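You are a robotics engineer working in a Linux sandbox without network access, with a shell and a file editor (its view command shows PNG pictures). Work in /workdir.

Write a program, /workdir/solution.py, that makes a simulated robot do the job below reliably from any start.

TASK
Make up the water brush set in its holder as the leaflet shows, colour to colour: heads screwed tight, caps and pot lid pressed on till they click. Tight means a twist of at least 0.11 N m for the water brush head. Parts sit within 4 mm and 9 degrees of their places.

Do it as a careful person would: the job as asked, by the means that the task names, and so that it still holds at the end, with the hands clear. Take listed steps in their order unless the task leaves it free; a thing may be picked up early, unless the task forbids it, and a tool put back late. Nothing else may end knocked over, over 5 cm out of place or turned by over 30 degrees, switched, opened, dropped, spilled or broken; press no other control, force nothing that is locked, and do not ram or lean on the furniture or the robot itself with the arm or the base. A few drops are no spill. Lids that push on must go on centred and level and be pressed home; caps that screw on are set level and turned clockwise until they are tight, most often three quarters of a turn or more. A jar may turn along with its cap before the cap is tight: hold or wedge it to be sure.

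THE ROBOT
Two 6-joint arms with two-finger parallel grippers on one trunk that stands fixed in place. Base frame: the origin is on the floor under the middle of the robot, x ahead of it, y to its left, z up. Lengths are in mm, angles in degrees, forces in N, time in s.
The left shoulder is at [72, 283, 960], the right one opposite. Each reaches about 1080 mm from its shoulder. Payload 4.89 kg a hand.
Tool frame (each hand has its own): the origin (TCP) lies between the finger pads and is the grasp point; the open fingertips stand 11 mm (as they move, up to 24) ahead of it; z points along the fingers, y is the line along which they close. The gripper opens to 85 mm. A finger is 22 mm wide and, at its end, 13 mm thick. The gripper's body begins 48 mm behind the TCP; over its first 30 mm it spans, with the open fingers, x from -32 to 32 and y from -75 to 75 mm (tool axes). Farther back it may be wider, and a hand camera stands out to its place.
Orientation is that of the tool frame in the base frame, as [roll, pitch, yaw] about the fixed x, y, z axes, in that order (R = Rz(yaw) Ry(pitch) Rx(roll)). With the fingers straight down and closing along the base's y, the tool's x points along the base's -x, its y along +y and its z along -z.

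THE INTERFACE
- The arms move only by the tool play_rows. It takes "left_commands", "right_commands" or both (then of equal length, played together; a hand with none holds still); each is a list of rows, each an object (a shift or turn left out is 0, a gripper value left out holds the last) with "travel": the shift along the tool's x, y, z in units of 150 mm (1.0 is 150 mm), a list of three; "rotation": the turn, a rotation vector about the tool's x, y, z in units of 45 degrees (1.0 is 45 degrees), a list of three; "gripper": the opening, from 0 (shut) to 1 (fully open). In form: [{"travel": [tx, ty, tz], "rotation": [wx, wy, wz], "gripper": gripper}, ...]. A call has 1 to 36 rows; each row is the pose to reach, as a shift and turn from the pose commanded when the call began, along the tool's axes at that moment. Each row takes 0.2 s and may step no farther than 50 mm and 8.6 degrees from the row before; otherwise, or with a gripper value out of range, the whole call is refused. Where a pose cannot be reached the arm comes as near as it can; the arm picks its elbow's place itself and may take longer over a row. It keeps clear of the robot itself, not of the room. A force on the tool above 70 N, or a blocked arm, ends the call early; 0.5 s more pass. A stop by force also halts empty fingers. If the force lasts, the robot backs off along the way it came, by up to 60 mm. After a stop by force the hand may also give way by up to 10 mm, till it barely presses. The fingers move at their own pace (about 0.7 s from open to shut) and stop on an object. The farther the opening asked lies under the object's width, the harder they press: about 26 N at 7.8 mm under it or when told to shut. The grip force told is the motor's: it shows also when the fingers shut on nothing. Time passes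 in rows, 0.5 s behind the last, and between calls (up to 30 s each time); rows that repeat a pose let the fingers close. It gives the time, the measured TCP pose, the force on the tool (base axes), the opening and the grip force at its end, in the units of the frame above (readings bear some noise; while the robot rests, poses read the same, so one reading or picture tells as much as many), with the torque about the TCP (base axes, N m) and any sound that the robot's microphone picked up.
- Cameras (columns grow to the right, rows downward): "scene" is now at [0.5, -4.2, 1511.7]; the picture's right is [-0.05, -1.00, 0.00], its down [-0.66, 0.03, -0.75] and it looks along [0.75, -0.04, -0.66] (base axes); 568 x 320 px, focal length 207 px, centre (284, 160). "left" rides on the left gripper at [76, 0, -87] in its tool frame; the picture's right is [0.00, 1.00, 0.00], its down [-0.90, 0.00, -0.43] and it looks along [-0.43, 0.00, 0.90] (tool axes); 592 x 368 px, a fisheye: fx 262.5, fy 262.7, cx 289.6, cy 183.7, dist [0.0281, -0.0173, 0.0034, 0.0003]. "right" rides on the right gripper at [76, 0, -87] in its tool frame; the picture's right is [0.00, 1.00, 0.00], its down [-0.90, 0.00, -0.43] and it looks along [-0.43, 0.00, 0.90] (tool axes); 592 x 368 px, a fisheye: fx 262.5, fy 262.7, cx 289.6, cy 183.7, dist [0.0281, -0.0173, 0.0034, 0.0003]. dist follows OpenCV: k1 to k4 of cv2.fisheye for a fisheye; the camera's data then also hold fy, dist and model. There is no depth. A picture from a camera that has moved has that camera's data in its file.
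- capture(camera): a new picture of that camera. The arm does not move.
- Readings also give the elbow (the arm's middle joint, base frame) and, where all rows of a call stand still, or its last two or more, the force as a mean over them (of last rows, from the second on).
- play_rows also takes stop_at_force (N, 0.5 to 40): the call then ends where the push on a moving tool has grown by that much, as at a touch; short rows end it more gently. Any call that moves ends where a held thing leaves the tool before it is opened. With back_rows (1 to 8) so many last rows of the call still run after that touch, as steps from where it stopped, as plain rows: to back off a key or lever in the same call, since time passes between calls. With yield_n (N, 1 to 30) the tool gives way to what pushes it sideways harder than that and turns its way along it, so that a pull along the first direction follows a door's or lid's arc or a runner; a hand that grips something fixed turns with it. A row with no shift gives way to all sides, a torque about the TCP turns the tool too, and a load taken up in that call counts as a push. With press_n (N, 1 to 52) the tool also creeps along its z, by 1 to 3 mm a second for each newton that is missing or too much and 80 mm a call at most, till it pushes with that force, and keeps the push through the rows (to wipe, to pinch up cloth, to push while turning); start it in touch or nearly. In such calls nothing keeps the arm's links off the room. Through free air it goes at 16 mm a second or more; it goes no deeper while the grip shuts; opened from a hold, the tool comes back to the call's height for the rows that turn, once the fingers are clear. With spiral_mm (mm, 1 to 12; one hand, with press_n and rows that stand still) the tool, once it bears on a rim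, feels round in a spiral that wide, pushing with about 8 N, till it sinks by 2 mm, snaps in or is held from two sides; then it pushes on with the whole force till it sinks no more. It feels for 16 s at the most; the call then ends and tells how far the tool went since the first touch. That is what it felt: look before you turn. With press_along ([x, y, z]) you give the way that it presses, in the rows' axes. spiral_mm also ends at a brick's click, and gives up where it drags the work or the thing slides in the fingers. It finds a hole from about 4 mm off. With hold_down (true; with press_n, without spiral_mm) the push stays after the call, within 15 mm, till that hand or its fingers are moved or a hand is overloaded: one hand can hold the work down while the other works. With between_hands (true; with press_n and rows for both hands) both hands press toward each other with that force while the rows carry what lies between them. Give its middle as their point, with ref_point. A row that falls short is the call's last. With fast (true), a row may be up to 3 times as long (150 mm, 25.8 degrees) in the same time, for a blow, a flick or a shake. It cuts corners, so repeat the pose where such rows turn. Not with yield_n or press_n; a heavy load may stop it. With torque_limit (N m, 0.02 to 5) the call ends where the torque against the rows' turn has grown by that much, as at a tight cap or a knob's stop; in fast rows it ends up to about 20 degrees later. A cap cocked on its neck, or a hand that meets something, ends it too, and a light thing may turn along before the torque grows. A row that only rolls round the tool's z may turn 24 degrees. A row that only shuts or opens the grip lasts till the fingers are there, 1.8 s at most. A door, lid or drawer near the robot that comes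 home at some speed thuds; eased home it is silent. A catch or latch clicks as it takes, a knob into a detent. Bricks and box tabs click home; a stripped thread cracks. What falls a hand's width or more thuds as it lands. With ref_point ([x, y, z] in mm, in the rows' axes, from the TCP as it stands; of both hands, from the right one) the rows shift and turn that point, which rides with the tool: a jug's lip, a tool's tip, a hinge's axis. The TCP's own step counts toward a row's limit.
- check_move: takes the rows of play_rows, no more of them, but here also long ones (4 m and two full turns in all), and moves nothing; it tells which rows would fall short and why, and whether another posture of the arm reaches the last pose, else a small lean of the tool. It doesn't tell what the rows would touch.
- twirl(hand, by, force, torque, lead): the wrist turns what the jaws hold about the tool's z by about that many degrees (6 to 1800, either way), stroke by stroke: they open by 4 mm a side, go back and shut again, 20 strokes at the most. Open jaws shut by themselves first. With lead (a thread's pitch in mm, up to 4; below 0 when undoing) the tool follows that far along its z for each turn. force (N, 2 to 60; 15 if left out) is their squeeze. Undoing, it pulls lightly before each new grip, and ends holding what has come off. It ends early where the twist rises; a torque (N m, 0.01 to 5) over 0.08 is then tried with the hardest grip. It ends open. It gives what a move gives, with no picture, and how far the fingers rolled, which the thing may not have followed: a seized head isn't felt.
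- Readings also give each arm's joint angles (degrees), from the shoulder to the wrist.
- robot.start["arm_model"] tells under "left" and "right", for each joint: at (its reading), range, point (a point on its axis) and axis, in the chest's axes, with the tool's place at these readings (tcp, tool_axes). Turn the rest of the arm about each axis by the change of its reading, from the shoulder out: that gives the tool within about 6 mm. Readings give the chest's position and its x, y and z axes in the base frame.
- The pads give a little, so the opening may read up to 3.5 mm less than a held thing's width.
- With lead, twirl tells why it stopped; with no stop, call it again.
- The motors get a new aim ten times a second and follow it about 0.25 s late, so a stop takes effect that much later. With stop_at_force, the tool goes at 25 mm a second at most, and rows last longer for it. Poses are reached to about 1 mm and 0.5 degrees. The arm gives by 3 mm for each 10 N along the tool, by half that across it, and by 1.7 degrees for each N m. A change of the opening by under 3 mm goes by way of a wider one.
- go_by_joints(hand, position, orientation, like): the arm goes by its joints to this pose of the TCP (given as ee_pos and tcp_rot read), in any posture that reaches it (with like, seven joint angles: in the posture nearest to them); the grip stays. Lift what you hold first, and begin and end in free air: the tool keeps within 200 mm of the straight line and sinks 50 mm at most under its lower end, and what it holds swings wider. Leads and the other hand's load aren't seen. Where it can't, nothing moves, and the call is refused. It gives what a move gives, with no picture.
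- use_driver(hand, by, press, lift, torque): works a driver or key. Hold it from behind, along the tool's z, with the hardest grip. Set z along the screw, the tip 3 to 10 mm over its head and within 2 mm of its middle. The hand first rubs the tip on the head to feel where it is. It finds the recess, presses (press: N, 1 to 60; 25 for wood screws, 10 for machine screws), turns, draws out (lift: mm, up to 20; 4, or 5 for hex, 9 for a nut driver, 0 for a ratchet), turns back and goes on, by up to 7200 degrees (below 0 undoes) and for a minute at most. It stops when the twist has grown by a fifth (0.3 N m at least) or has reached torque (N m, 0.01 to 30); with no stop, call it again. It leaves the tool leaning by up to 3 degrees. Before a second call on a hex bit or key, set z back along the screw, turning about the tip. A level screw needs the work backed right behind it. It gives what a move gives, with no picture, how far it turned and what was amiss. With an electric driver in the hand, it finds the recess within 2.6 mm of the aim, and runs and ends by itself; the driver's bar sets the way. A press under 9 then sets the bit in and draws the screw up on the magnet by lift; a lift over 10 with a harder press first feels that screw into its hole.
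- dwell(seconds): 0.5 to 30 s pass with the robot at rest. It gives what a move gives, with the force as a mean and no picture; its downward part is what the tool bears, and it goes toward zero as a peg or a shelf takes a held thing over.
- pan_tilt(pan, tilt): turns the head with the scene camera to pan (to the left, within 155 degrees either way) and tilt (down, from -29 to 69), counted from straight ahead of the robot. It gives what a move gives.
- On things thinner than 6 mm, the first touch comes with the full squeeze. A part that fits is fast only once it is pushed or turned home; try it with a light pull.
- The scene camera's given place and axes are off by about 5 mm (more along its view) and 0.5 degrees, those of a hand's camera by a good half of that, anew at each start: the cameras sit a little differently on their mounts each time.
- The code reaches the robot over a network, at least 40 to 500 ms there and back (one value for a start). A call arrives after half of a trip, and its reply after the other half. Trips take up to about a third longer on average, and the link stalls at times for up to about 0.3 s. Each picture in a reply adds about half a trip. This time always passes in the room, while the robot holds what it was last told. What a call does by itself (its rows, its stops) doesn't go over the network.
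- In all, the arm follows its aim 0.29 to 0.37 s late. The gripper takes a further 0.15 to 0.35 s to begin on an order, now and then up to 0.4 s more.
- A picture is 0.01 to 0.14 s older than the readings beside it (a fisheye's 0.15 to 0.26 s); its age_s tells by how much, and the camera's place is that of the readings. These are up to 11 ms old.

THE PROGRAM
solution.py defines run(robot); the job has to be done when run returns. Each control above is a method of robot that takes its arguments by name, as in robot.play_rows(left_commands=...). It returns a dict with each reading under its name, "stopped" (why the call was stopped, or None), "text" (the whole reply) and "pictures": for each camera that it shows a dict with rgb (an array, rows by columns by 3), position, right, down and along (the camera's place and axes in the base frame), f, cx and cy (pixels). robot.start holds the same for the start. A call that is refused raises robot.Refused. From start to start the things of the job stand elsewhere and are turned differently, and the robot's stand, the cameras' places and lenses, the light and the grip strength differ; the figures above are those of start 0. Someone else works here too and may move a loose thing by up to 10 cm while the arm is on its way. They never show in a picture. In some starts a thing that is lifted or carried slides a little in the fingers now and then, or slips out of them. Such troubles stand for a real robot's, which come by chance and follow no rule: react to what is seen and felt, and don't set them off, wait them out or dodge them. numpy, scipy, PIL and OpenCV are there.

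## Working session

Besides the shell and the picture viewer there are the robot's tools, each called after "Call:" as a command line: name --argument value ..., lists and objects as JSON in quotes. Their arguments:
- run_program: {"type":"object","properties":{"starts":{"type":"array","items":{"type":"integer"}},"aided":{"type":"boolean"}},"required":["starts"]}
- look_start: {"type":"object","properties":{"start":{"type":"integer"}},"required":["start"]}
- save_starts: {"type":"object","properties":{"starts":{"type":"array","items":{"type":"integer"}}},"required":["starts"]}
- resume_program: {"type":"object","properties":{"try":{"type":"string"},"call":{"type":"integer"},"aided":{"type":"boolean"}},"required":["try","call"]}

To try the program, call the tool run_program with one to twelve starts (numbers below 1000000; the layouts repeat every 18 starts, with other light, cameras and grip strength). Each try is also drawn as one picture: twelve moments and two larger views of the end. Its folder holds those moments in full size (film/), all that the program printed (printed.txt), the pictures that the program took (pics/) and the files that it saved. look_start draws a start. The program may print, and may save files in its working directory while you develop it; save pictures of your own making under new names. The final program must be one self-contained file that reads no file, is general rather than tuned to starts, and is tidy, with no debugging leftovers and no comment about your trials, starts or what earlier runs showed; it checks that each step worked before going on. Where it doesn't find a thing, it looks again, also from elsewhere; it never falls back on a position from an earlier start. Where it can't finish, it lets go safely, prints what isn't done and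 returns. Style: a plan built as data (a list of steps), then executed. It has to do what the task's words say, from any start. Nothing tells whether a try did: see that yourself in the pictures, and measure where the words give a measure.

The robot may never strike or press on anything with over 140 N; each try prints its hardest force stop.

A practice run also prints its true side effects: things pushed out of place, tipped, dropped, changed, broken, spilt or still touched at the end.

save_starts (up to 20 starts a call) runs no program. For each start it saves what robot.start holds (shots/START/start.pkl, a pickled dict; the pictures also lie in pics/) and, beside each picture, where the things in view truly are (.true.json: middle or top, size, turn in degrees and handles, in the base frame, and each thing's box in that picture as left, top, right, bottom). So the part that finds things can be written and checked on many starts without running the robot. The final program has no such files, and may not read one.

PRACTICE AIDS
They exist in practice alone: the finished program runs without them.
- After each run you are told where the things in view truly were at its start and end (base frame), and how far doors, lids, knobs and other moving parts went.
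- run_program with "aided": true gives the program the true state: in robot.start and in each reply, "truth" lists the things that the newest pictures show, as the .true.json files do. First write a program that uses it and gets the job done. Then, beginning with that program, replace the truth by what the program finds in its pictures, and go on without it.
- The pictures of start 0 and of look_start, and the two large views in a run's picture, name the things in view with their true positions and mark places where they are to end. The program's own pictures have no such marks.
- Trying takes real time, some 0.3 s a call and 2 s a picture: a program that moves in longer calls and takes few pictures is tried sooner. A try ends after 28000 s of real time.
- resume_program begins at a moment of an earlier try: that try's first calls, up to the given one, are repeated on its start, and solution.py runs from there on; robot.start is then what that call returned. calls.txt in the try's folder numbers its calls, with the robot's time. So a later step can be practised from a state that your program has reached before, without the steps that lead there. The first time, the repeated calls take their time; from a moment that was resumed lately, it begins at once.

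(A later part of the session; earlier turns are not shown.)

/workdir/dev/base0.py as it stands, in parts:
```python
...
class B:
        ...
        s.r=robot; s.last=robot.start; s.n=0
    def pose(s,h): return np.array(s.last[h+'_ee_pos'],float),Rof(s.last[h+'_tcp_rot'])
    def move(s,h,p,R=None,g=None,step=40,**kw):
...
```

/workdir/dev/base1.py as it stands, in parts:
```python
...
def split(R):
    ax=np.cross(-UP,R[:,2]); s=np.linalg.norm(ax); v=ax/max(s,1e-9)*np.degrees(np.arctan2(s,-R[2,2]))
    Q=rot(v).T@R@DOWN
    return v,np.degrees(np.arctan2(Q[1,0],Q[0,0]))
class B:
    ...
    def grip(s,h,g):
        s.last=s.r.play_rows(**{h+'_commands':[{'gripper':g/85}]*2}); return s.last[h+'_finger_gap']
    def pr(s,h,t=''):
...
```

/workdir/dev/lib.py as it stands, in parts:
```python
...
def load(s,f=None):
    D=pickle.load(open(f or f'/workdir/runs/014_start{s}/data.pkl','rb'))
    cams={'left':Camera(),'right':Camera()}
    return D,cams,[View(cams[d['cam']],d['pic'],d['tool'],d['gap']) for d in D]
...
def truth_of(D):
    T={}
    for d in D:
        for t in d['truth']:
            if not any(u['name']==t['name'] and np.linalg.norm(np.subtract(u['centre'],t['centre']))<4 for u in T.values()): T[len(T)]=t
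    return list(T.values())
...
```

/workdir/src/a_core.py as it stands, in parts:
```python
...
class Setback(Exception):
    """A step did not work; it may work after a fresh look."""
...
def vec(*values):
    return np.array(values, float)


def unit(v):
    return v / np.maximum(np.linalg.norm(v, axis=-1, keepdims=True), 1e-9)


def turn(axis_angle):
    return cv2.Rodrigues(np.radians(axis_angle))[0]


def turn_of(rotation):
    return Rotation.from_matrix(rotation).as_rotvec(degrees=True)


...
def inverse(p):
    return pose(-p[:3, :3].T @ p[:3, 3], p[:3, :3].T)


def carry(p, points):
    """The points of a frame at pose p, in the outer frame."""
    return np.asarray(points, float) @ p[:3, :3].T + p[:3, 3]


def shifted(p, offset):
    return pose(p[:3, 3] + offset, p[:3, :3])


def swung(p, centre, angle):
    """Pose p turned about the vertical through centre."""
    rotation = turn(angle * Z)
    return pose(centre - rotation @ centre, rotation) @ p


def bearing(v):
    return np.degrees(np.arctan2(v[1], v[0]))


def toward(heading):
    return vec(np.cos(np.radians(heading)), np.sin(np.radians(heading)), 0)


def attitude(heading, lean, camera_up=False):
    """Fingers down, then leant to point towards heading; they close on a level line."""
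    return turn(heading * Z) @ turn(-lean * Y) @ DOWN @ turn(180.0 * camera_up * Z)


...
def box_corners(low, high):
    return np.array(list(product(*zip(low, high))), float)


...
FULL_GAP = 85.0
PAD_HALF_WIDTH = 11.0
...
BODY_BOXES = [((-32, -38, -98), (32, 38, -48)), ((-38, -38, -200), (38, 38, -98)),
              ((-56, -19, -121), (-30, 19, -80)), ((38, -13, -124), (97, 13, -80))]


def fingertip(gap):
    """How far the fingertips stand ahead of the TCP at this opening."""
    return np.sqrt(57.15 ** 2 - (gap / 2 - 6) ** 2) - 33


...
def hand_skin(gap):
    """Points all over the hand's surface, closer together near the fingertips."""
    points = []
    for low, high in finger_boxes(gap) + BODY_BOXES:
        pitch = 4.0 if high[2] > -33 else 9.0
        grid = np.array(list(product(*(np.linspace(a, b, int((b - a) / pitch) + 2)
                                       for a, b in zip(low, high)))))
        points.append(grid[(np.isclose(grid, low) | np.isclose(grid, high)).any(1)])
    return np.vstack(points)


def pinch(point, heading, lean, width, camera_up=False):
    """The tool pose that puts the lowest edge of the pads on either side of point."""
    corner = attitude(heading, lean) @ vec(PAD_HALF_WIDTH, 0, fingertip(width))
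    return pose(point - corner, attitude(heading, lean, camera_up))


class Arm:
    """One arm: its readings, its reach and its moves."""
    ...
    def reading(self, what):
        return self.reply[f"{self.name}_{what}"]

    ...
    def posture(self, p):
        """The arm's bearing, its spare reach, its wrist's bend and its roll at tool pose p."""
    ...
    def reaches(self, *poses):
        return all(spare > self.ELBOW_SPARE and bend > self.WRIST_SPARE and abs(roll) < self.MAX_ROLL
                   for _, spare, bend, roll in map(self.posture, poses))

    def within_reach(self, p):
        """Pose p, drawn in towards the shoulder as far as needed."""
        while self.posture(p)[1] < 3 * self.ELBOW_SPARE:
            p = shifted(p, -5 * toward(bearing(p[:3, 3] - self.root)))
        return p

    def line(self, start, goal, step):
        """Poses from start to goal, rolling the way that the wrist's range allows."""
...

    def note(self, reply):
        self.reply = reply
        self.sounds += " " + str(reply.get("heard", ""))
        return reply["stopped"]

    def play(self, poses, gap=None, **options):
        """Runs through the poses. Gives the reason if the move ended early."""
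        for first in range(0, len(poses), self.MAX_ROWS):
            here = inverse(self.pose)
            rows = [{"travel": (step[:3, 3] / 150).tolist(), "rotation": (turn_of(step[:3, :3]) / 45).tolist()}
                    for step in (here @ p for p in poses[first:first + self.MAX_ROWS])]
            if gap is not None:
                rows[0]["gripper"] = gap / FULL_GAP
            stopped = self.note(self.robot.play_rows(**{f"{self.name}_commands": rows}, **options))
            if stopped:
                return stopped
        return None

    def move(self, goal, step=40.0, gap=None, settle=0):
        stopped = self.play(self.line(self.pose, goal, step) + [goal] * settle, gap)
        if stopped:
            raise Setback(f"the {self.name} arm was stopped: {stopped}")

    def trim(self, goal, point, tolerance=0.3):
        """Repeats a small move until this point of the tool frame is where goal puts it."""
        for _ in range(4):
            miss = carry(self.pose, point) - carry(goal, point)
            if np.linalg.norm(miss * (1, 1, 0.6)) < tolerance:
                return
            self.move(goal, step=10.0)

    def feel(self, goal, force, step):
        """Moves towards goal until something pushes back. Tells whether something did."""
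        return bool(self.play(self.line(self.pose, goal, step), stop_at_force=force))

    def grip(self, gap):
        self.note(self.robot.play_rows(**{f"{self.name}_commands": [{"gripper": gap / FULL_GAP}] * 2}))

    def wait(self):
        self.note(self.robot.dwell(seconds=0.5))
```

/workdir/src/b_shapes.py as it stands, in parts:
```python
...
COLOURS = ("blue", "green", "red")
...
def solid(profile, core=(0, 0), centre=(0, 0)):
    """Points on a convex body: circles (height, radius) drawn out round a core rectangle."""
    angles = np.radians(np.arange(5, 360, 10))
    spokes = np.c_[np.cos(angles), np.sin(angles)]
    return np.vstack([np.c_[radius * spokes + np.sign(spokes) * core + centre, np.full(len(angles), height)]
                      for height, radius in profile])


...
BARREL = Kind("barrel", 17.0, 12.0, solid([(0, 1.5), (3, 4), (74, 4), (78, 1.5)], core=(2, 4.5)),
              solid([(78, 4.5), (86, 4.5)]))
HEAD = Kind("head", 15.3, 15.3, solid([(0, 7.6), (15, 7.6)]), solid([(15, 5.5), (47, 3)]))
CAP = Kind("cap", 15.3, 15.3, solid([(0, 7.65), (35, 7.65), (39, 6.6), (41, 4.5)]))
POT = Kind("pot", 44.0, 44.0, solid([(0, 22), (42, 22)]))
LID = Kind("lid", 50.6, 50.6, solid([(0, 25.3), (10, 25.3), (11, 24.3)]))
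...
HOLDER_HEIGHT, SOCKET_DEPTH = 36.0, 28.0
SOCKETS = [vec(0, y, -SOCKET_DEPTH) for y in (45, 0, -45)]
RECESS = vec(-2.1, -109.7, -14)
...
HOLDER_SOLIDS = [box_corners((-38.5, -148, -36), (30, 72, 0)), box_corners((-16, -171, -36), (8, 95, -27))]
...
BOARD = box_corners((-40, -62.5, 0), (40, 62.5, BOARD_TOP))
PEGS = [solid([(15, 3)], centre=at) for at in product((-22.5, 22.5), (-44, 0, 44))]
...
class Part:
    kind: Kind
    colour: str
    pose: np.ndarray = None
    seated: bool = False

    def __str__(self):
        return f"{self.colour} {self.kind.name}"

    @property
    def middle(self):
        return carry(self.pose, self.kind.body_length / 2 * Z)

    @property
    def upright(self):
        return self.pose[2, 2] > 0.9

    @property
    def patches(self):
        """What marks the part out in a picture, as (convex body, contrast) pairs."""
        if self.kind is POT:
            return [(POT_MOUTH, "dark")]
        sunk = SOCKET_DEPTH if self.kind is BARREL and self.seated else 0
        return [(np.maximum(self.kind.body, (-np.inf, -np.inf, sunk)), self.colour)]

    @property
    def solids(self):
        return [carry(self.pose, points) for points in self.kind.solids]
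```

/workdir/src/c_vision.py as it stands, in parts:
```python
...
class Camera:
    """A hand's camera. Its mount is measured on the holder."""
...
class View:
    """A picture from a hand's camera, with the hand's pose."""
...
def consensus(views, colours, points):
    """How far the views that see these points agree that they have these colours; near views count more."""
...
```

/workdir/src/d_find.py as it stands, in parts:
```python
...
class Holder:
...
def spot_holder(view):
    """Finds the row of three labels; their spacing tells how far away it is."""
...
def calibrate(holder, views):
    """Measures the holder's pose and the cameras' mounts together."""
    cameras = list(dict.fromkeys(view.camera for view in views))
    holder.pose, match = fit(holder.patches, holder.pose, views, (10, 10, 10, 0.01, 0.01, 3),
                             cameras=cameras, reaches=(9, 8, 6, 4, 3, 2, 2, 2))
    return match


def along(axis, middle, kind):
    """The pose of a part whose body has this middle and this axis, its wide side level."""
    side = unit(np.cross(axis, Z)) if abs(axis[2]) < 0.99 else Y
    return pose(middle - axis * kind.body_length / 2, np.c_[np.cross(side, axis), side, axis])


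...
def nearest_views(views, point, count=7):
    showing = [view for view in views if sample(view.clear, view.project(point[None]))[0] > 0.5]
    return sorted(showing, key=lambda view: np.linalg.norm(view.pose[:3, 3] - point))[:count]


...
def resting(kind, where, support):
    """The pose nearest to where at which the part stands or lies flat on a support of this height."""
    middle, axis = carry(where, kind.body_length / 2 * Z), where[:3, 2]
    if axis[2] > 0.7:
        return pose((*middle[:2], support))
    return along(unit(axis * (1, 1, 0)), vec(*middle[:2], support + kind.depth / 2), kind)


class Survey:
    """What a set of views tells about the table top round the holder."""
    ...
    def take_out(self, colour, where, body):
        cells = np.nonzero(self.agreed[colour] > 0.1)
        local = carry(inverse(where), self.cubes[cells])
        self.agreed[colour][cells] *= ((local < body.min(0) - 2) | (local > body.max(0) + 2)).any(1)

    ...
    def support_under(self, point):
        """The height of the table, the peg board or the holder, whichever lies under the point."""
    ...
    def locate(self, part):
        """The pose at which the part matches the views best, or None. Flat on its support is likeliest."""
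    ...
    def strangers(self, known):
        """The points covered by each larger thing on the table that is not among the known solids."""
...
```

```bash
cd /workdir && for s in 1 2 3 4 5 6 8 9 12 13 14 15; do cat runs/014_start$s/printed.txt | head -3 | cut -c1-200; done; cat > dev/t5.py <<'E'
exec(open('dev/lib.py').read())
out={}
for s in S:
    D,cams,V=load(s); T=truth_of(D)
    h=spot_holder(V[0]); calibrate(h,V)
    sv=Survey(h,V); known=[carry(h.pose,b) for b in HOLDER_SOLIDS]
    parts=[Part(k,c) for k in (BARREL,CAP,HEAD) for c in COLOURS]+[Part(LID,'yellow'),Part(POT,'white')]
    for part in parts:
        part.pose=sv.locate(part); known+=part.solids
    known.append(carry(sv.board,BOARD)); st=sv.strangers(known)
    out[s]=dict(holder=(h.pose,h.colours),parts=[(p.kind.name,p.colour,p.pose) for p in parts],board=sv.board,strangers=st,truth=T)
    H=h.pose[:3,3]
    print(s,H,sorted(set(t['name'] for t in T)) if s==1 else '',[(str(p),(p.middle-H).round()) for p in parts if p.middle[0]-H[0]>-15],flush=True)
pickle.dump(out,open('dev/surveys.pkl','wb'))
E
time python dev/t5.py
```

```text
[890. -20. 776.] [([1090.0, -27.0, 873.0], -89.0, [420.0, 193.0, 265.0])]
[890. -20. 776.] [([1027.0, -58.0, 873.0], -94.0, [420.0, 193.0, 265.0])]
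[890. -20. 776.] [([978.0, 40.0, 873.0], -88.0, [420.0, 193.0, 265.0])]
[890. -20. 776.] [([1034.0, -11.0, 873.0], -92.0, [420.0, 193.0, 265.0])]
[890. -20. 776.] [([987.0, -102.0, 873.0], -91.0, [420.0, 193.0, 265.0])]
[890. -20. 776.] [([1042.0, -29.0, 873.0], -88.0, [420.0, 193.0, 265.0])]
[890. -20. 776.] [([1028.0, 31.0, 873.0], -85.0, [420.0, 193.0, 265.0])]
[890. -20. 776.] [([1025.0, 53.0, 873.0], -89.0, [420.0, 193.0, 265.0])]
[890. -20. 776.] [([992.0, 68.0, 873.0], -89.0, [420.0, 193.0, 265.0])]
[890. -20. 776.] [([1032.0, -34.0, 873.0], -93.0, [420.0, 193.0, 265.0])]
[890. -20. 776.] [([1025.0, -87.0, 873.0], -89.0, [420.0, 193.0, 265.0])]
[890. 130. 776.] [([1046.0, 90.0, 873.0], -90.0, [420.0, 193.0, 265.0])]
1 [940.77 -20.   775.98] ['brass knob', 'notched board', 'peg board', 'thick brush', 'thin brush', 'water brush barrel', 'water brush cap', 'water brush head', 'water brush leaflet', 'water pot', 'water pot lid'] []
2 [890.63 -19.92 776.11]  []
3 [840.59 -20.01 775.7 ]  [('green cap', array([  44., -208.,  -15.])), ('blue head', array([  -7., -199.,  -28.]))]
4 [890.54 -19.98 775.92]  []
5 [840.59 -70.06 776.19]  [('yellow lid', array([  -0., -219.,  -30.]))]
6 [890.59 -20.   775.59]  []
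8 [890.49  29.99 775.83]  [('blue cap', array([ -12., -238.,  -15.]))]
9 [890.64 -19.96 775.79]  []
12 [840.61  29.95 776.06]  [('red cap', array([  -6., -205.,  -15.]))]
13 [890.64 -20.03 775.76]  []
14 [890.78 -69.91 775.81]  [('blue head', array([-12., 182., -28.])), ('yellow lid', array([ -13., -200.,  -30.]))]
15 [890.71 130.07 776.02]  [('green cap', array([   6., -222.,  -15.]))]
real	3m13.936s
user	3m11.963s
sys	0m3.002s
```

```bash
cd /workdir && df -h . | tail -1 && python - <<'E'
import re
p='src/a_core.py'; s=open(p).read()
s=s.replace('''              ((-56, -19, -121), (-30, 19, -80)), ((38, -13, -124), (97, 13, -80))]
''','''              ((-56, -19, -121), (-30, 19, -80)), ((38, -13, -124), (97, 13, -80)),
              ((-62, -62, -305), (62, 62, -200))]
''')
s=s.replace("pitch = 4.0 if high[2] > -33 else 9.0","pitch = 4.0 if high[2] > -33 else 9.0 if high[2] > -150 else 30.0")
s=s.replace('''    def within_reach(self, p):
        """Pose p, drawn in towards the shoulder as far as needed."""
        while self.posture(p)[1] < 3 * self.ELBOW_SPARE:
            p = shifted(p, -5 * toward(bearing(p[:3, 3] - self.root)))
        return p
''','''    def within_reach(self, p, spare=ELBOW_SPARE / 2):
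        """Pose p, drawn in towards the shoulder as far as needed."""
        for _ in range(200):
            if self.posture(p)[1] > spare:
                break
            p = shifted(p, -2 * toward(bearing(p[:3, 3] - self.root)))
        return p
''')
a=s.index("    def note(self, reply):"); b=s.index("    def trim(")
s=s[:a]+'''    def note(self, reply):
        """Keeps a reply's readings. Tells whether the call ended at a limit that was set for it."""
        self.reply = reply
        self.sounds += f" {reply.get('heard', '')}"
        if reply["stopped"] and "asked" not in reply["stopped"]:
            raise Setback(f"the {self.name} arm {reply['stopped']}")
        return bool(reply["stopped"])

    def play(self, poses, gap=None, **limits):
        """Runs through the poses. Tells whether one of the limits ended the move."""
        for first in range(0, len(poses), self.MAX_ROWS):
            here = inverse(self.pose)
            rows = [{"travel": (step[:3, 3] / 150).tolist(), "rotation": (turn_of(step[:3, :3]) / 45).tolist()}
                    for step in (here @ p for p in poses[first:first + self.MAX_ROWS])]
            if gap is not None:
                rows[0]["gripper"] = gap / FULL_GAP
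            if self.note(self.robot.play_rows(**{f"{self.name}_commands": rows}, **limits)):
                return True
        return False

    def move(self, goal, step=40.0, settle=0):
        self.play(self.line(self.pose, goal, step) + [goal] * settle)

    def rise(self, height, settle=0):
        self.move(self.within_reach(shifted(self.pose, height * Z)), 15.0, settle)

'''+s[b:]
s=s.replace("return bool(self.play(self.line(self.pose, goal, step), stop_at_force=force))","return self.play(self.line(self.pose, goal, step), stop_at_force=force)")
s=s.replace('''[{"gripper": gap / FULL_GAP}] * 2}))''','''[{"gripper": min(gap / FULL_GAP, 1.0)}] * 2}))''')
open(p,'w').write(s)

p='src/b_shapes.py'; s=open(p).read()
s=s.replace("    seated: bool = False\n","    placed: bool = False\n").replace("self.seated","self.placed")
open(p,'w').write(s)
E
cat > src/e_bench.py <<'E'


# ---------------------------------------------------------------- free space

LEAFLET_FOOT, LEAFLET_SLOPE = 38.0, 0.36
CLUTTER_HEIGHT, FAR_END = 28.0, box_corners((-300, 400, 0), (100, 690, 85))
HOVER, FLYING_HEIGHT = 60.0, 55.0


class Room:
    """The free space over the table: a height map of the things on it, with the leaflet behind."""

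    LOW, SIZE = vec(-450, -600, -HOLDER_HEIGHT), (600, 1300)

    def __init__(self, holder, bodies, leaflet):
        self.origin, self.leaflet = holder.pose[:3, 3] + self.LOW, leaflet - self.LOW[0]
        heights = np.zeros(self.SIZE, np.uint8)
        for body in sorted((body - self.origin for body in bodies), key=lambda body: body[:, 2].max()):
            hull = cv2.convexHull(np.int32(body[:, 1::-1] + 0.5))
            cv2.fillConvexPoly(heights, hull, int(np.clip(body[:, 2].max() + 0.5, 1, 255)))
        self.levels = [(top, cv2.distanceTransform(np.uint8(heights < top), cv2.DIST_L2, 5))
                       for top in np.unique(heights)[1:]]

    def clearance(self, points):
        """The least distance of these points from anything; room below them counts threefold."""
        x, y, z = (points - self.origin).T
        cells = np.ravel_multi_index((np.int32(x + 0.5), np.int32(y + 0.5)), self.SIZE, mode="clip")
        squares = min((distance.take(cells) ** 2 + 9 * np.maximum(z - top, 0) ** 2).min()
                      for top, distance in self.levels)
        return min(np.sqrt(squares) - 0.5, (self.leaflet + LEAFLET_SLOPE * z - x).min())

    def flies(self, points):
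        """Whether these points are well above the table and all that is on it."""
        return points[:, 2].min() > self.origin[2] + FLYING_HEIGHT and self.clearance(points - 8 * Z) > 6


# ---------------------------------------------------------------- the bench

# Where the hands look from: (place, heading, lean). The survey's places count from the holder.
LOOKOUTS = [("right", (700, -20, 1000), 0, 20), ("left", (700, 170, 1000), 0, 20),
            ("right", (700, -210, 1000), 0, 20), ("left", (620, 20, 1050), 0, 12),
            ("right", (800, 0, 1020), 15, 30)]
SURVEY = [("right", (-130, -200, 130), 0, 5), ("right", (-90, -190, 130), -80, 0),
          ("right", (-60, -80, 90), 50, 42), ("right", (-70, -50, 110), 85, 0), ("right", (-90, -20, 110), 0, 8),
          ("left", (-130, 290, 130), 0, 5), ("left", (-90, 200, 130), 80, 0), ("left", (-60, 10, 90), -50, 42),
          ("left", (-70, 0, 110), -85, 0), ("left", (-130, 130, 130), 0, 5), ("left", (-60, -20, 100), 20, 12)]
SURVEY_SHIFTS = [vec(0, 0, 0), vec(-45, 55, 10), vec(-25, -55, 25)]


@dataclass
class Load:
    """A part in a hand: its pose in the tool frame, and the tool pose at which it was taken."""
    arm: Arm
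    part: Part
    hold: np.ndarray
    source: np.ndarray

    @property
    def foot(self):
        return carry(self.arm.pose, self.hold[:3, 3])


class Bench:
    """The robot at its table, and what it knows of the things there."""

    def __init__(self, robot):
        self.robot = robot
        self.arms = {name: Arm(robot, name) for name in ("right", "left")}
        self.cameras = {arm: Camera() for arm in self.arms.values()}
        self.parts = [Part(kind, colour) for kind in (BARREL, CAP, HEAD) for colour in COLOURS]
        self.parts += [Part(LID, "yellow"), Part(POT, "white")]
        self.holder = self.seen = self.load = self.working = None
        self.fixtures, self.table_area = [], None

    def part(self, kind, colour=None):
        return next(part for part in self.parts if part.kind is kind and colour in (None, part.colour))

    @property
    def table(self):
        return self.holder.pose[2, 3] - HOLDER_HEIGHT

    def room(self, *without):
        """The free space, were these parts not there. No part stands behind the leaflet's foot."""
        bodies = [carry(self.holder.pose, body) for body in HOLDER_SOLIDS + [FAR_END]] + self.fixtures
        bodies += [body for part in self.parts if part.pose is not None and part not in without
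                   for body in part.solids]
        depths = [part.middle[0] - self.holder.pose[0, 3] + 25 for part in without if part.pose is not None]
        return Room(self.holder, bodies, max(depths + [LEAFLET_FOOT]))

    def look(self, arm):
        reply = self.robot.capture(camera=arm.name)
        record(self, arm, reply)  #DEV
        return View(self.cameras[arm], reply["pictures"][arm.name], arm.pose, arm.gap)

    def travel(self, arm, goal, gap=None, settle=0):
        """Takes the hand, with its load, from one pose in free air to another, no higher than needed."""
        if self.working is not arm:
            self.park()
            self.working = arm
        room, points = self.room(), hand_skin(round(max(arm.gap, gap or 0)))
        if self.load:
            points = np.vstack([points] + [carry(self.load.hold, body) for body in self.load.part.kind.solids])
        step, start = 25.0 if self.load else 40.0, arm.pose
        for level in min(start[2, 3], goal[2, 3]) + np.arange(0, 260, 12):
            over = [arm.within_reach(shifted(p, max(level - p[2, 3], 0) * Z)) for p in (start, goal)]
            if all(room.flies(carry(arm.within_reach(p), points)) for p in arm.line(*over, 15.0)):
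                path = arm.line(start, over[0], step) + arm.line(*over, step) + arm.line(over[1], goal, step)
                arm.play([arm.within_reach(p) for p in path] + [goal] * settle, gap)
                return
        raise Setback(f"no free way for the {arm.name} arm")

    def park(self):
        if self.working:
            self.travel(self.working, self.working.rest)
            self.working = None

    def find_holder(self):
        for arm in self.arms.values():
            arm.move(arm.rest)
        for name, place, heading, lean in LOOKOUTS:
            arm = self.arms[name]
            arm.move(arm.within_reach(pose(place, attitude(heading, lean)), 25), settle=3)
            self.holder = spot_holder(self.look(arm))
            if self.holder:
                self.working = arm
                return
            arm.move(arm.rest)
        raise Setback("the holder is nowhere to be seen")

    def look_round(self, shift):
        room, views = self.room(), []
        for name, offset, heading, lean in SURVEY:
            arm = self.arms[name]
            goal = arm.within_reach(pose(self.holder.pose[:3, 3] + offset + shift, attitude(heading, lean)), 25)
            while not room.flies(carry(goal, hand_skin(FULL_GAP))):
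                goal = arm.within_reach(shifted(goal, vec(-5, 0, 10)), 25)
            self.travel(arm, goal, FULL_GAP, settle=3)
            views.append(self.look(arm))
        return views

    def survey(self, step=None):
        """Finds all parts that are not in place yet, looking again from elsewhere if one is missing.

        The part of the step at hand is looked for on its seat first."""
        for shift in SURVEY_SHIFTS:
            views = self.look_round(shift)
            if self.seen is None and (calibrate(self.holder, views) or 0) < 0.6:
                log('calibration failed')  #DEV
                continue
            if step:
                step.part.pose = on_seat(step.part, step.seat(self), views)
                step.part.placed = step.part.pose is not None
            self.chart(Survey(self.holder, views))
            if all(part.pose is not None for part in self.parts):
                return

    def chart(self, seen):
        self.seen = seen
        for part in self.parts:
            if part.placed and part.kind is not POT:
                seen.take_out(part.colour, part.pose, part.kind.body)
        for part in self.parts:
            if not part.placed:
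                found = seen.locate(part)
                part.pose = part.pose if found is None else found
                log('found', part, None if found is None else part.middle, round(seen.score, 2), off(part))  #DEV
        board = [] if seen.board is None else [carry(seen.board, body) for body in [BOARD] + PEGS]
        known = [carry(self.holder.pose, body) for body in HOLDER_SOLIDS] + board
        known += [body for part in self.parts if part.pose is not None for body in part.solids]
        self.fixtures = board + [np.c_[points[:, :2], np.full(len(points), self.table + CLUTTER_HEIGHT)]
                                 for points in seen.strangers(known)]
        if self.table_area is None:
            self.table_area = cv2.convexHull(np.float32(np.vstack(known)[:, :2]))


def on_seat(part, seat, views):
    """The pose of a part that stands on its seat or not quite down on it, or None."""
    kind, handling = part.kind, HANDLING[part.kind]
    patches, views = Part(kind, part.colour, placed=True).patches, nearest_views(views, seat[:3, 3] + kind.body_length * Z)
    best = (0.45, None)
    for height in np.arange(0, min(handling.mouth, 8) + 1, 4) if views else []:
        where, match = fit(patches, shifted(seat, height * Z), views, (0.7, 0.7, 3, 0.7, 0.7, 0.01))
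        if match and kind is not POT:
            inside = solid([(kind.body_length - depth, kind.depth / 2 - 3) for depth in (3, 6, 9)])
            match *= min(consensus(views, [part.colour], carry(where, inside)).mean() / 0.4, 1)
        log('   on_seat', part, height, where[:3, 3] - seat[:3, 3], where[:2, 2] * 57.3, match)  #DEV
        best = max(best, (match or 0, where), key=lambda rival: rival[0])
    return best[1]
E
cat > src/f_handle.py <<'E'


# ---------------------------------------------------------------- ways to hold a part

@dataclass(frozen=True)
class Handling:
    """How a kind of part is held and set in place. Heights count from its foot or from its seat."""
    lean: float     # of the hand that holds it upright
    height: float   # of the pads' lowest edge then
    behind: float   # how far that edge is behind the part's axis
    lying: float    # where along a lying part it is held to be raised
    gap: float      # the opening of the fingers round it
    mouth: float    # the height at which it can first meet something
    landing: float  # the height that it gets below once it has found its way


HANDLING = {BARREL: Handling(45, 52, 11, 66, 27, 28, 3), HEAD: Handling(25, 2.5, 4, 11, 25, 7.5, 6),
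            CAP: Handling(25, 14, 6, 26, 25, 31, 3.5), POT: Handling(15, 24, 8, 30, 56, 14, 3),
            LID: Handling(12, 2, 9, 6, 62, 8, 4)}
RAISING_LEAN = 45.0
HEADINGS = sorted(range(-170, 181, 10), key=abs)
AMPLE, ENOUGH, SCANT = 9.0, 2.5, 0.5


def standing_grasp(kind, foot, heading):
    how = HANDLING[kind]
    return pinch(foot + how.height * Z - how.behind * toward(heading), heading, how.lean, kind.width)


def lying_grasp(kind, where, distance, heading, lean, behind=0.0, camera_up=False):
    underside = carry(where, distance * Z) - (kind.depth / 2 - 1.3) * Z
    return pinch(underside - behind * toward(heading), heading, lean, kind.width, camera_up)


def fetching_grasps(kind, where):
    """Tool poses from which the part can go straight to its seat."""
    if where[2, 2] < 0.7:
        return [lying_grasp(kind, where, HANDLING[kind].lying, bearing(-where[:, 2]), RAISING_LEAN, camera_up=True)]
    headings = bearing(where[:, 0]) + vec(0, 180) if kind is BARREL else HEADINGS
    return [standing_grasp(kind, where[:3, 3], heading) for heading in headings]


def shifting_grasps(kind, where):
    """Tool poses from which the part can be set down elsewhere."""
    if where[2, 2] > 0.7:
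        point = where[:3, 3] + HANDLING[kind].height * Z
        return fetching_grasps(kind, where) + [pinch(point - PAD_HALF_WIDTH * toward(heading), heading, 0, kind.width)
                                               for heading in HEADINGS if kind is not BARREL]
    return [lying_grasp(kind, where, share * kind.body_length, bearing(way * where[:, 2]), lean, behind, camera_up)
            for share, (lean, behind), camera_up, way in
            product((0.5, 0.35, 0.65, 0.2, 0.8), ((0, 11), (15, 9), (30, 4)), (False, True), (1, -1))]


def hold_of(tool, where):
    """A part's pose in the tool frame, once the fingers have centred it between them."""
    hold = inverse(tool) @ where
    axis = unit(hold[:3, 2] * (1, 0, 1))
    return pose(hold[:3, 3] * (1, 0, 1), np.c_[np.cross(Y, axis), Y, axis])


def seating_grasps(kind, seat, hold):
    """Tool poses that put a part, held like this, on its seat."""
    return [seat @ pose(rotation=turn(heading * Z)) @ inverse(hold)
            for heading in ((0, 180) if kind is BARREL else HEADINGS)]


def lift_off(kind):
    """How far the hand rises from a part that stands in its place."""
    return kind.length - HANDLING[kind].height + 15


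def margin(arm, room, kind, tool, rise):
    """The room round the open hand at this pose, if the arm can come straight down to it."""
    if not arm.reaches(tool, shifted(tool, rise * Z)):
        return -np.inf
    return min(np.floor(2 * room.clearance(carry(tool, hand_skin(HANDLING[kind].gap)))) / 2, AMPLE)


def roomiest(arm, room, kind, tools, rise=HOVER):
    """The first of these poses with the greatest margin, as (margin, pose)."""
    best = (-np.inf, None)
    for tool in tools:
        best = max(best, (margin(arm, room, kind, tool, rise), tool), key=lambda rival: rival[0])
        if best[0] == AMPLE:
            break
    return best


# ---------------------------------------------------------------- taking and leaving parts

def nearest_arms(bench, point):
    return sorted(bench.arms.values(), key=lambda arm: np.linalg.norm(point - arm.root))


def grip_part(bench, arm, part, grasp):
    """Comes down from above onto a grasp and shuts the fingers on the part."""
    if arm.feel(grasp, force=6, step=5):
        raise Setback(f"something is in the way of the {part}")
    arm.trim(grasp, fingertip(part.kind.width) * Z, tolerance=0.6)
    bench.load = Load(arm, part, hold_of(arm.pose, part.pose), arm.pose)
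    arm.grip(0)
    log('gripped', part, arm.name, arm.gap, arm.reading('gripper_force'))  #DEV
    check_load(bench)


def check_load(bench):
    load = bench.load
    if abs(load.arm.gap - load.part.kind.width) > 2.5:
        bench.load = None
        raise Setback(f"the {load.part} is not in the fingers")


def pick_up(bench, arm, part, grasp):
    """Makes sure from close by where the part is, takes it and lifts it."""
    bench.travel(arm, shifted(grasp, HOVER * Z), HANDLING[part.kind].gap, settle=3)
    where, match = fit(part.patches, part.pose, [bench.look(arm)], SLIDING)
    log('hover', part, arm.name, 'match', match, 'moved', where[:3, 3] - part.pose[:3, 3], 'before', off(part), 'after', off(part, where))  #DEV
    if match is not None and match < 0.5:
        raise Setback(f"the {part} is no longer where it was")
    grasp, part.pose = where @ inverse(part.pose) @ grasp, where
    grip_part(bench, arm, part, grasp)
    bench.look(arm); log('in hand 0', held_off(bench))  #DEV
    part.pose = None
    arm.rise(HOVER)


def put_down(bench, tool):
    """Sets the load down at this tool pose and lets go of it."""
    arm, part, hold = bench.load.arm, bench.load.part, bench.load.hold
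    bench.travel(arm, shifted(tool, HOVER * Z))
    arm.feel(shifted(tool, 12 * Z), force=4, step=5) or arm.feel(shifted(tool, -3 * Z), force=3, step=2)
    part.pose, bench.load = arm.pose @ hold, None
    log('put down', part, 'height', (arm.pose - tool)[2, 3])  #DEV
    arm.grip(HANDLING[part.kind].gap)
    arm.rise(HOVER)
    if part.pose[2, 3] > (tool @ hold)[2, 3] + 4:
        raise Setback(f"the {part} came down on something")
    part.pose = resting(part.kind, part.pose, bench.seen.support_under(part.middle))


def plan_seating(bench, step, arm, hold):
    kind = step.part.kind
    return roomiest(arm, bench.room(step.part, *step.stack), kind, seating_grasps(kind, step.seat(bench), hold),
                    max(lift_off(kind), HANDLING[kind].mouth + 15))


def plan_fetch(bench, step):
    """The best way to take the part straight to its seat, as (margin, arm, grasp)."""
    part, room, best = step.part, bench.room(step.part), (-np.inf, None, None)
    for arm in nearest_arms(bench, part.middle):
        spare, grasp = roomiest(arm, room, part.kind, fetching_grasps(part.kind, part.pose))
        if spare > best[0] and plan_seating(bench, step, arm, hold_of(grasp, part.pose))[0] >= ENOUGH:
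            best = (spare, arm, grasp)
    return best


def free_spots(bench, part, room):
    """Poses on open table for a part, standing or lying as it does now; the nearest come first."""
    kind, middle = part.kind, part.middle
    spots = [middle + (x, y, 0) for x, y in product(range(-260, 261, 20), range(-500, 501, 20))]
    for spot in sorted(spots, key=lambda spot: np.linalg.norm(spot - middle)):
        if cv2.pointPolygonTest(bench.table_area, tuple(spot[:2]), True) > 25:
            for heading in HEADINGS[:25]:
                where = resting(kind, along(Z if part.upright else -toward(heading), spot, kind), bench.table)
                where = swung(where, spot, heading * part.upright)
                if room.clearance(carry(where, np.vstack(kind.solids)[::3])) > 1.5 * AMPLE:
                    yield where


def plan_shift(bench, step):
    """A way to move the part to where it can be fetched from, as (arm, grasp, tool pose there)."""
    part, kind, room = step.part, step.part.kind, bench.room(step.part)
    takes = [(*roomiest(arm, room, kind, shifting_grasps(kind, part.pose)), arm)
             for arm in nearest_arms(bench, part.middle)]
    level = resting(kind, part.pose, bench.table)
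    usual = hold_of(fetching_grasps(kind, level)[0], level)
    seaters = [arm for arm in bench.arms.values() if plan_seating(bench, step, arm, usual)[0] >= ENOUGH]
    for spare, grasp, arm in sorted(takes, key=lambda take: -take[0]):
        for where in free_spots(bench, part, room) if spare >= SCANT else []:
            hold = hold_of(grasp, part.pose)
            tool = max((where @ pose(rotation=turn(spin * Z)) @ inverse(hold) for spin in (0, 180)),
                       key=lambda p: -p[2, 2])
            if margin(arm, room, kind, tool, HOVER) == AMPLE and any(
                    roomiest(other, room, kind, fetching_grasps(kind, where))[0] == AMPLE for other in seaters):
                log('shift', part, arm.name, 'margin', spare, 'from', part.middle, 'to', carry(where, kind.body_length / 2 * Z), bearing(-where[:, 2]))  #DEV
                return arm, grasp, tool
    return None


def make_way(bench, step, plan):
    """Moves the step's part to a better spot or, if it is hemmed in, the loose part next to it."""
    middle = step.part.middle
    loose = [other for other in plan if not other.part.placed and other.part.pose is not None]
    for other in sorted(loose, key=lambda other: np.linalg.norm(other.part.middle - middle))[:3]:
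        shift = plan_shift(bench, other)
        if shift:
            arm, grasp, tool = shift
            pick_up(bench, arm, other.part, grasp)
            put_down(bench, tool)
            return
    raise Setback(f"there is no way to take the {step.part}")
E
cat > src/g_steps.py <<'E'


# ---------------------------------------------------------------- the actions

POKES = [vec(0, 0, 0)] + [radius * toward(heading) for radius, apart in ((0.9, 60), (1.8, 40))
                          for heading in range(0, 360, apart)]
TIGHT, THREAD_LEAD, MOST_TURNS = 0.145, 1.5, 6
HOME_FORCE = 24.0


def fetch(bench, step):
    """Takes the part into a hand in such a way that it can go on its seat."""
    for _ in range(4):
        if step.part.placed:
            return
        if step.part.pose is None:
            raise Setback(f"the {step.part} is nowhere to be seen")
        spare, arm, grasp = plan_fetch(bench, step)
        log('fetch', step.part, spare, arm and arm.name, None if grasp is None else round(bearing(grasp[:, 2])))  #DEV
        if spare >= ENOUGH:
            return pick_up(bench, arm, step.part, grasp)
        make_way(bench, step, bench.plan)
    raise Setback(f"there is no way to take the {step.part}")


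def set_in_place(bench, step):
    """Lowers the part onto its seat, feeling round for the way in if it meets a rim."""
    if step.part.placed:
        return
    load, how, seat = bench.load, HANDLING[step.part.kind], step.seat(bench)
    arm = load.arm
    spare, tool = plan_seating(bench, step, arm, load.hold)
    if spare < SCANT:
        raise Setback(f"there is no room to set the {step.part} in place")
    bench.travel(arm, shifted(tool, (how.mouth + 15) * Z), settle=3)
    bench.look(arm); log('in hand 1', held_off(bench), 'margin', spare, 'heading', round(bearing(tool[:, 2])))  #DEV
    check_load(bench)
    arm.sounds = ""
    for poke in POKES:
        over = shifted(tool, poke + (how.mouth + 3) * Z)
        arm.move(over, step=8)
        arm.trim(over, load.hold[:3, 3])
        touched = arm.feel(shifted(tool, poke - 4 * Z), force=3, step=2)
        log('   poke', poke[:2], 'foot', load.foot - seat[:3, 3], touched, arm.sounds.split())  #DEV
        if not touched:
            break
        if load.foot[2] - seat[2, 3] < how.landing:
            step.part.pose, step.part.placed = arm.pose @ load.hold, True
            return
    raise Setback(f"the {step.part} does not find its seat")


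def press_home(bench, step):
    """Pushes the part down until it clicks or will go no farther."""
    part = step.part
    if not bench.load:
        room, tools = bench.room(part, *step.stack), fetching_grasps(part.kind, part.pose)
        spare, grasp, arm = max(((*roomiest(arm, room, part.kind, tools, lift_off(part.kind)), arm)
                                 for arm in bench.arms.values()), key=lambda take: take[0])
        if spare < SCANT:
            raise Setback(f"there is no room to press the {part}")
        bench.travel(arm, shifted(grasp, lift_off(part.kind) * Z), HANDLING[part.kind].gap)
        grip_part(bench, arm, part, grasp)
        arm.sounds = ""
    arm = bench.load.arm
    for _ in range(24):
        clicked = "snap" in arm.sounds
        arm.play([shifted(arm.pose, -1.5 * Z)] * 2)
        log('   press', bench.load.foot - step.seat(bench)[:3, 3], arm.reading('wrist_force'), arm.sounds.split())  #DEV
        if clicked or arm.reading("wrist_force")[2] > HOME_FORCE:
            return
    raise Setback(f"the {part} does not click")


def let_go(bench, step):
    """Opens the hand, rises and looks whether the part stands on its seat."""
    if bench.load:
        arm, part, bench.load = bench.load.arm, step.part, None
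        arm.grip(HANDLING[part.kind].gap)
        arm.rise(lift_off(part.kind), settle=3)
        where = on_seat(part, step.seat(bench), [bench.look(arm)])
        log('let go', part, off(part), None if where is None else off(part, where), 'seat', off(part, step.seat(bench)))  #DEV
        if where is None:
            raise Setback(f"the {part} is not on its seat")
        part.pose = where


def plan_stroke(bench, step):
    """The arm that can turn the part farthest at one go, and the headings of that stroke, clockwise."""
    part, room = step.part, bench.room(step.part, *step.stack)
    best = (None, [])
    for arm in nearest_arms(bench, part.middle):
        stroke = []
        for heading in range(110, -111, -5):
            grasp = standing_grasp(part.kind, step.seat(bench)[:3, 3], heading)
            free = margin(arm, room, part.kind, grasp, lift_off(part.kind) + 5) >= 2 * ENOUGH
            stroke = stroke + [heading] if free else []
            best = max(best, (arm, stroke), key=lambda rival: len(rival[1]))
    arm, stroke = best
    if len(stroke) < 6:
        raise Setback(f"there is no room to turn the {part}")
    surplus = max(len(stroke) - 19, 0) // 2
    return arm, stroke[surplus:len(stroke) - surplus]


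def twist(arm, axis):
    """The torque about a vertical axis that resists a clockwise turn."""
    torques = []
    for _ in range(6):
        arm.wait()
        torques.append(arm.reading("moment")[2] + np.cross(arm.pose[:3, 3] - axis, arm.reading("mean force"))[2] / 1000)
    return np.mean(torques)


def screw_tight(bench, step):
    """Turns the head clockwise, stroke by stroke, until it resists with the twist that is asked."""
    part, seat = step.part, step.seat(bench)[:3, 3]
    arm, stroke = plan_stroke(bench, step)
    log('stroke', arm.name, stroke[0], stroke[-1])  #DEV
    height, turned = float(np.clip(part.pose[2, 3] - seat[2], 0, 4.5)), 0

    def grasp(heading):
        sunk = THREAD_LEAD * (turned + stroke[0] - heading) / 360
        return standing_grasp(part.kind, seat + (max(height - sunk, 0) + 0.7) * Z, heading)

    bench.travel(arm, shifted(grasp(stroke[0]), lift_off(part.kind) * Z), HANDLING[part.kind].gap)
    grip_part(bench, arm, part, grasp(stroke[0]))
    while turned < 360 * MOST_TURNS:
        arm.play([grasp(heading) for heading in stroke[1:]], torque_limit=TIGHT)
        reached = bearing(arm.pose[:, 2])
        while arm.reply["stopped"] or reached > stroke[-1] + 2:
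            measured = twist(arm, seat)
            log('   twist', round(measured, 3), 'at', round(reached), 'turned', round(turned + stroke[0] - reached))  #DEV
            if measured > TIGHT:
                return
            reached -= 4
            if reached > stroke[-1] - 2:
                arm.move(grasp(reached))
        turned += stroke[0] - stroke[-1]
        arm.grip(HANDLING[part.kind].gap)
        arm.play([grasp(heading) for heading in np.linspace(stroke[-1], stroke[0], int(len(stroke) / 1.5) + 2)[1:]] + [grasp(stroke[0])])
        arm.grip(0)
        check_load(bench)
    raise Setback(f"the {part} does not get tight")


def check_home(bench, step):
    part = step.part
    if part.pose[2, 3] - step.seat(bench)[2, 3] > 2.5:
        raise Setback(f"the {part} is not right down on its seat")


# ---------------------------------------------------------------- the plan

@dataclass(eq=False)
class Step:
    """A part, its seat and the actions that put it there.

    The seat lies at a height over a place of the holder, on top of the parts in the stack."""
    part: Part
    place: np.ndarray
    height: float
    stack: tuple
    actions: tuple

    def seat(self, bench):
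        seat = bench.holder.pose @ pose(self.place + self.height * Z)
        if self.stack and self.stack[-1].placed:
            base = self.stack[-1]
            seat[:2, 3] = carry(base.pose, base.kind.body_length * Z)[:2]
        return seat


def make_plan(bench):
    """The leaflet's steps. The middle brush comes first, while there is most room round it."""
    stand = (fetch, set_in_place, let_go, check_home)
    screw_on = (fetch, set_in_place, let_go, screw_tight, let_go, check_home)
    press_on = (fetch, set_in_place, press_home, let_go, check_home)
    sockets = sorted(zip(SOCKETS, bench.holder.colours), key=lambda socket: abs(socket[0][1]))
    brushes = [(socket, *(bench.part(kind, colour) for kind in (BARREL, HEAD, CAP))) for socket, colour in sockets]
    pot, lid = bench.part(POT), bench.part(LID)
    return ([Step(barrel, socket, 0, (), stand) for socket, barrel, _, _ in brushes]
            + [Step(head, socket, 78.5, (barrel,), screw_on) for socket, barrel, head, _ in brushes]
            + [Step(cap, socket, 94.5, (barrel, head), press_on) for socket, barrel, head, cap in brushes]
            + [Step(pot, RECESS, 0, (), stand), Step(lid, RECESS, 34, (pot,), press_on)])


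ATTEMPTS = 6


def free_hands(bench):
    """Leaves the hands empty and above the work. A loose part goes back to where it was taken."""
    arm, load = bench.working, bench.load
    if load and not load.part.placed and abs(arm.gap - load.part.kind.width) < 6:
        try:
            arm.rise(HOVER / 2)
            return put_down(bench, load.source)
        except Setback as setback:
            print(f"Could not put the {load.part} back: {setback}.")
    bench.load = None
    if arm:
        arm.grip(arm.gap + 9)
        arm.rise(HOVER)


def perform(bench, step):
    """Does a step; after a setback it takes a fresh look and tries again. Tells whether it worked."""
    for attempt in range(ATTEMPTS):
        try:
            if attempt:
                free_hands(bench)
                bench.survey(step)
            for action in step.actions:
                action(bench, step)
            return True
        except (Setback, bench.robot.Refused) as setback:
            print(f"Setback: {setback}.")
            log('SETBACK', setback)  #DEV
    return False


def run(robot):
    bench, to_do = Bench(robot), None
    begin(bench)  #DEV
    try:
        bench.find_holder()
        bench.plan = make_plan(bench)
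        to_do = list(bench.plan)
        bench.survey()
        while to_do and perform(bench, to_do[0]):
            log('DONE', to_do[0].part)  #DEV
            to_do.pop(0)
        if to_do:
            free_hands(bench)
        bench.park()
    except (Setback, robot.Refused) as setback:
        print(f"Giving up: {setback}.")
    finish(bench)  #DEV
    if to_do == []:
        print("The water brush set is made up.")
    else:
        print("Not done:", ", ".join(str(step.part) for step in to_do) if to_do else "the whole set")
E
cat > src/h_dev.py <<'E'


import pickle, time, os
DEBUG = False
RECORDS, LATEST = [], {'truth': None, 'bench': None}
TRUE_NAMES = {'barrel': 'water brush barrel', 'head': 'water brush head', 'cap': 'water brush cap', 'lid': 'water pot lid', 'pot': 'water pot'}
np.set_printoptions(precision=1, suppress=True, linewidth=200)


def begin(bench):
    LATEST['bench'] = bench


def now():
    b = LATEST['bench']
    return max(a.reply.get('time', 0) for a in b.arms.values()) if b else 0


def log(*items):
    print(f"[{now():.0f} #{len(RECORDS)}]", *(round(float(i), 2) if isinstance(i, (float, np.floating)) else i for i in items), flush=True)


def record(bench, arm, reply):
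    LATEST['truth'] = reply.get('truth')
    LATEST.setdefault('pool', []).append(reply.get('truth') or [])
    L = bench.load
    pic = {k: v for k, v in reply['pictures'][arm.name].items() if k != 'rgb'}
    RECORDS.append(dict(cam=arm.name, tool=arm.pose, gap=arm.gap, truth=reply.get('truth'), time=now(), pic=pic, mount=bench.cameras[arm].mount,
                        load=L and (L.part.kind.name, L.part.colour, L.hold),
                        parts=[(p.kind.name, p.colour, p.pose, p.placed) for p in bench.parts],
                        holder=bench.holder and (bench.holder.pose, bench.holder.colours)))
    pickle.dump(RECORDS, open('records.pkl', 'wb'))


def true_one(kind, centre):
    for T in LATEST.get('pool', [])[::-1][:11]:
        T = [t for t in T if t['name'] == TRUE_NAMES[kind.name] and np.linalg.norm(centre - t['centre']) < 30]
        if T:
            return min(T, key=lambda t: np.linalg.norm(centre - t['centre']))


def off(part, where=None):
    where = part.pose if where is None else where
    if where is None:
        return ''
    c = carry(where, part.kind.length / 2 * Z)
    t = true_one(part.kind, c)
    return '' if t is None else f"<off {c - t['centre']} tilt {np.degrees(np.arccos(min(where[2, 2], 1))):.0f}/{t['tilt']} z {t['foot_top_z']}>"


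def held_off(bench):
    L = bench.load
    return off(L.part, L.arm.pose @ L.hold)


def finish(bench):
    log('finished')
E
cat > dev/build.py <<'E'
import glob,sys,re
final='final' in sys.argv
out=''
for f in sorted(glob.glob('/workdir/src/[a-z]_*.py')):
    if final and 'dev' in f.split('/')[-1]: continue
    s=open(f).read()
    if final: s=''.join(l for l in s.splitlines(True) if not l.rstrip().endswith('#DEV'))
    out+=s
open('/workdir/solution.py','w').write(out)
compile(out,'solution.py','exec'); print(len(out.splitlines()),'lines')
E
cp solution.py dev/survey_script.py; python dev/build.py
cat > dev/t6.py <<'E'
# offline planning through all steps with a fake robot
exec(open('dev/lib.py').read())
class Fake:
    Refused=KeyError
    def __init__(s): s.start=pickle.load(open('shots/0/start.pkl','rb'))
W=pickle.load(open('dev/surveys.pkl','rb'))
K={k.name:k for k in (BARREL,HEAD,CAP,POT,LID)}
def setpose(arm,p):
    arm.reply=dict(arm.reply); arm.reply[arm.name+'_ee_pos']=p[:3,3]; arm.reply[arm.name+'_tcp_rot']=Rotation.from_matrix(p[:3,:3]).as_euler('xyz',degrees=True)
def play(self,poses,gap=None,**k):
    prev=self.pose
    for p in poses:
        d=inverse(prev)@p; assert np.linalg.norm(d[:3,3])<48 and np.linalg.norm(turn_of(d[:3,:3]))<8.3,(d[:3,3],turn_of(d[:3,:3])); prev=p
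        assert abs(self.posture(p)[3])<175,self.posture(p)
    play.rows+=len(poses); play.top=max(play.top,max(p[2,3] for p in poses))
    setpose(self,poses[-1])
    if gap is not None: self.reply[self.name+'_finger_gap']=gap
Arm.play=play
def make(s):
    w=W[s]; b=Bench(Fake()); b.holder=Holder(*w['holder'])
    for (k,c,p),part in zip(w['parts'],b.parts): part.pose=p
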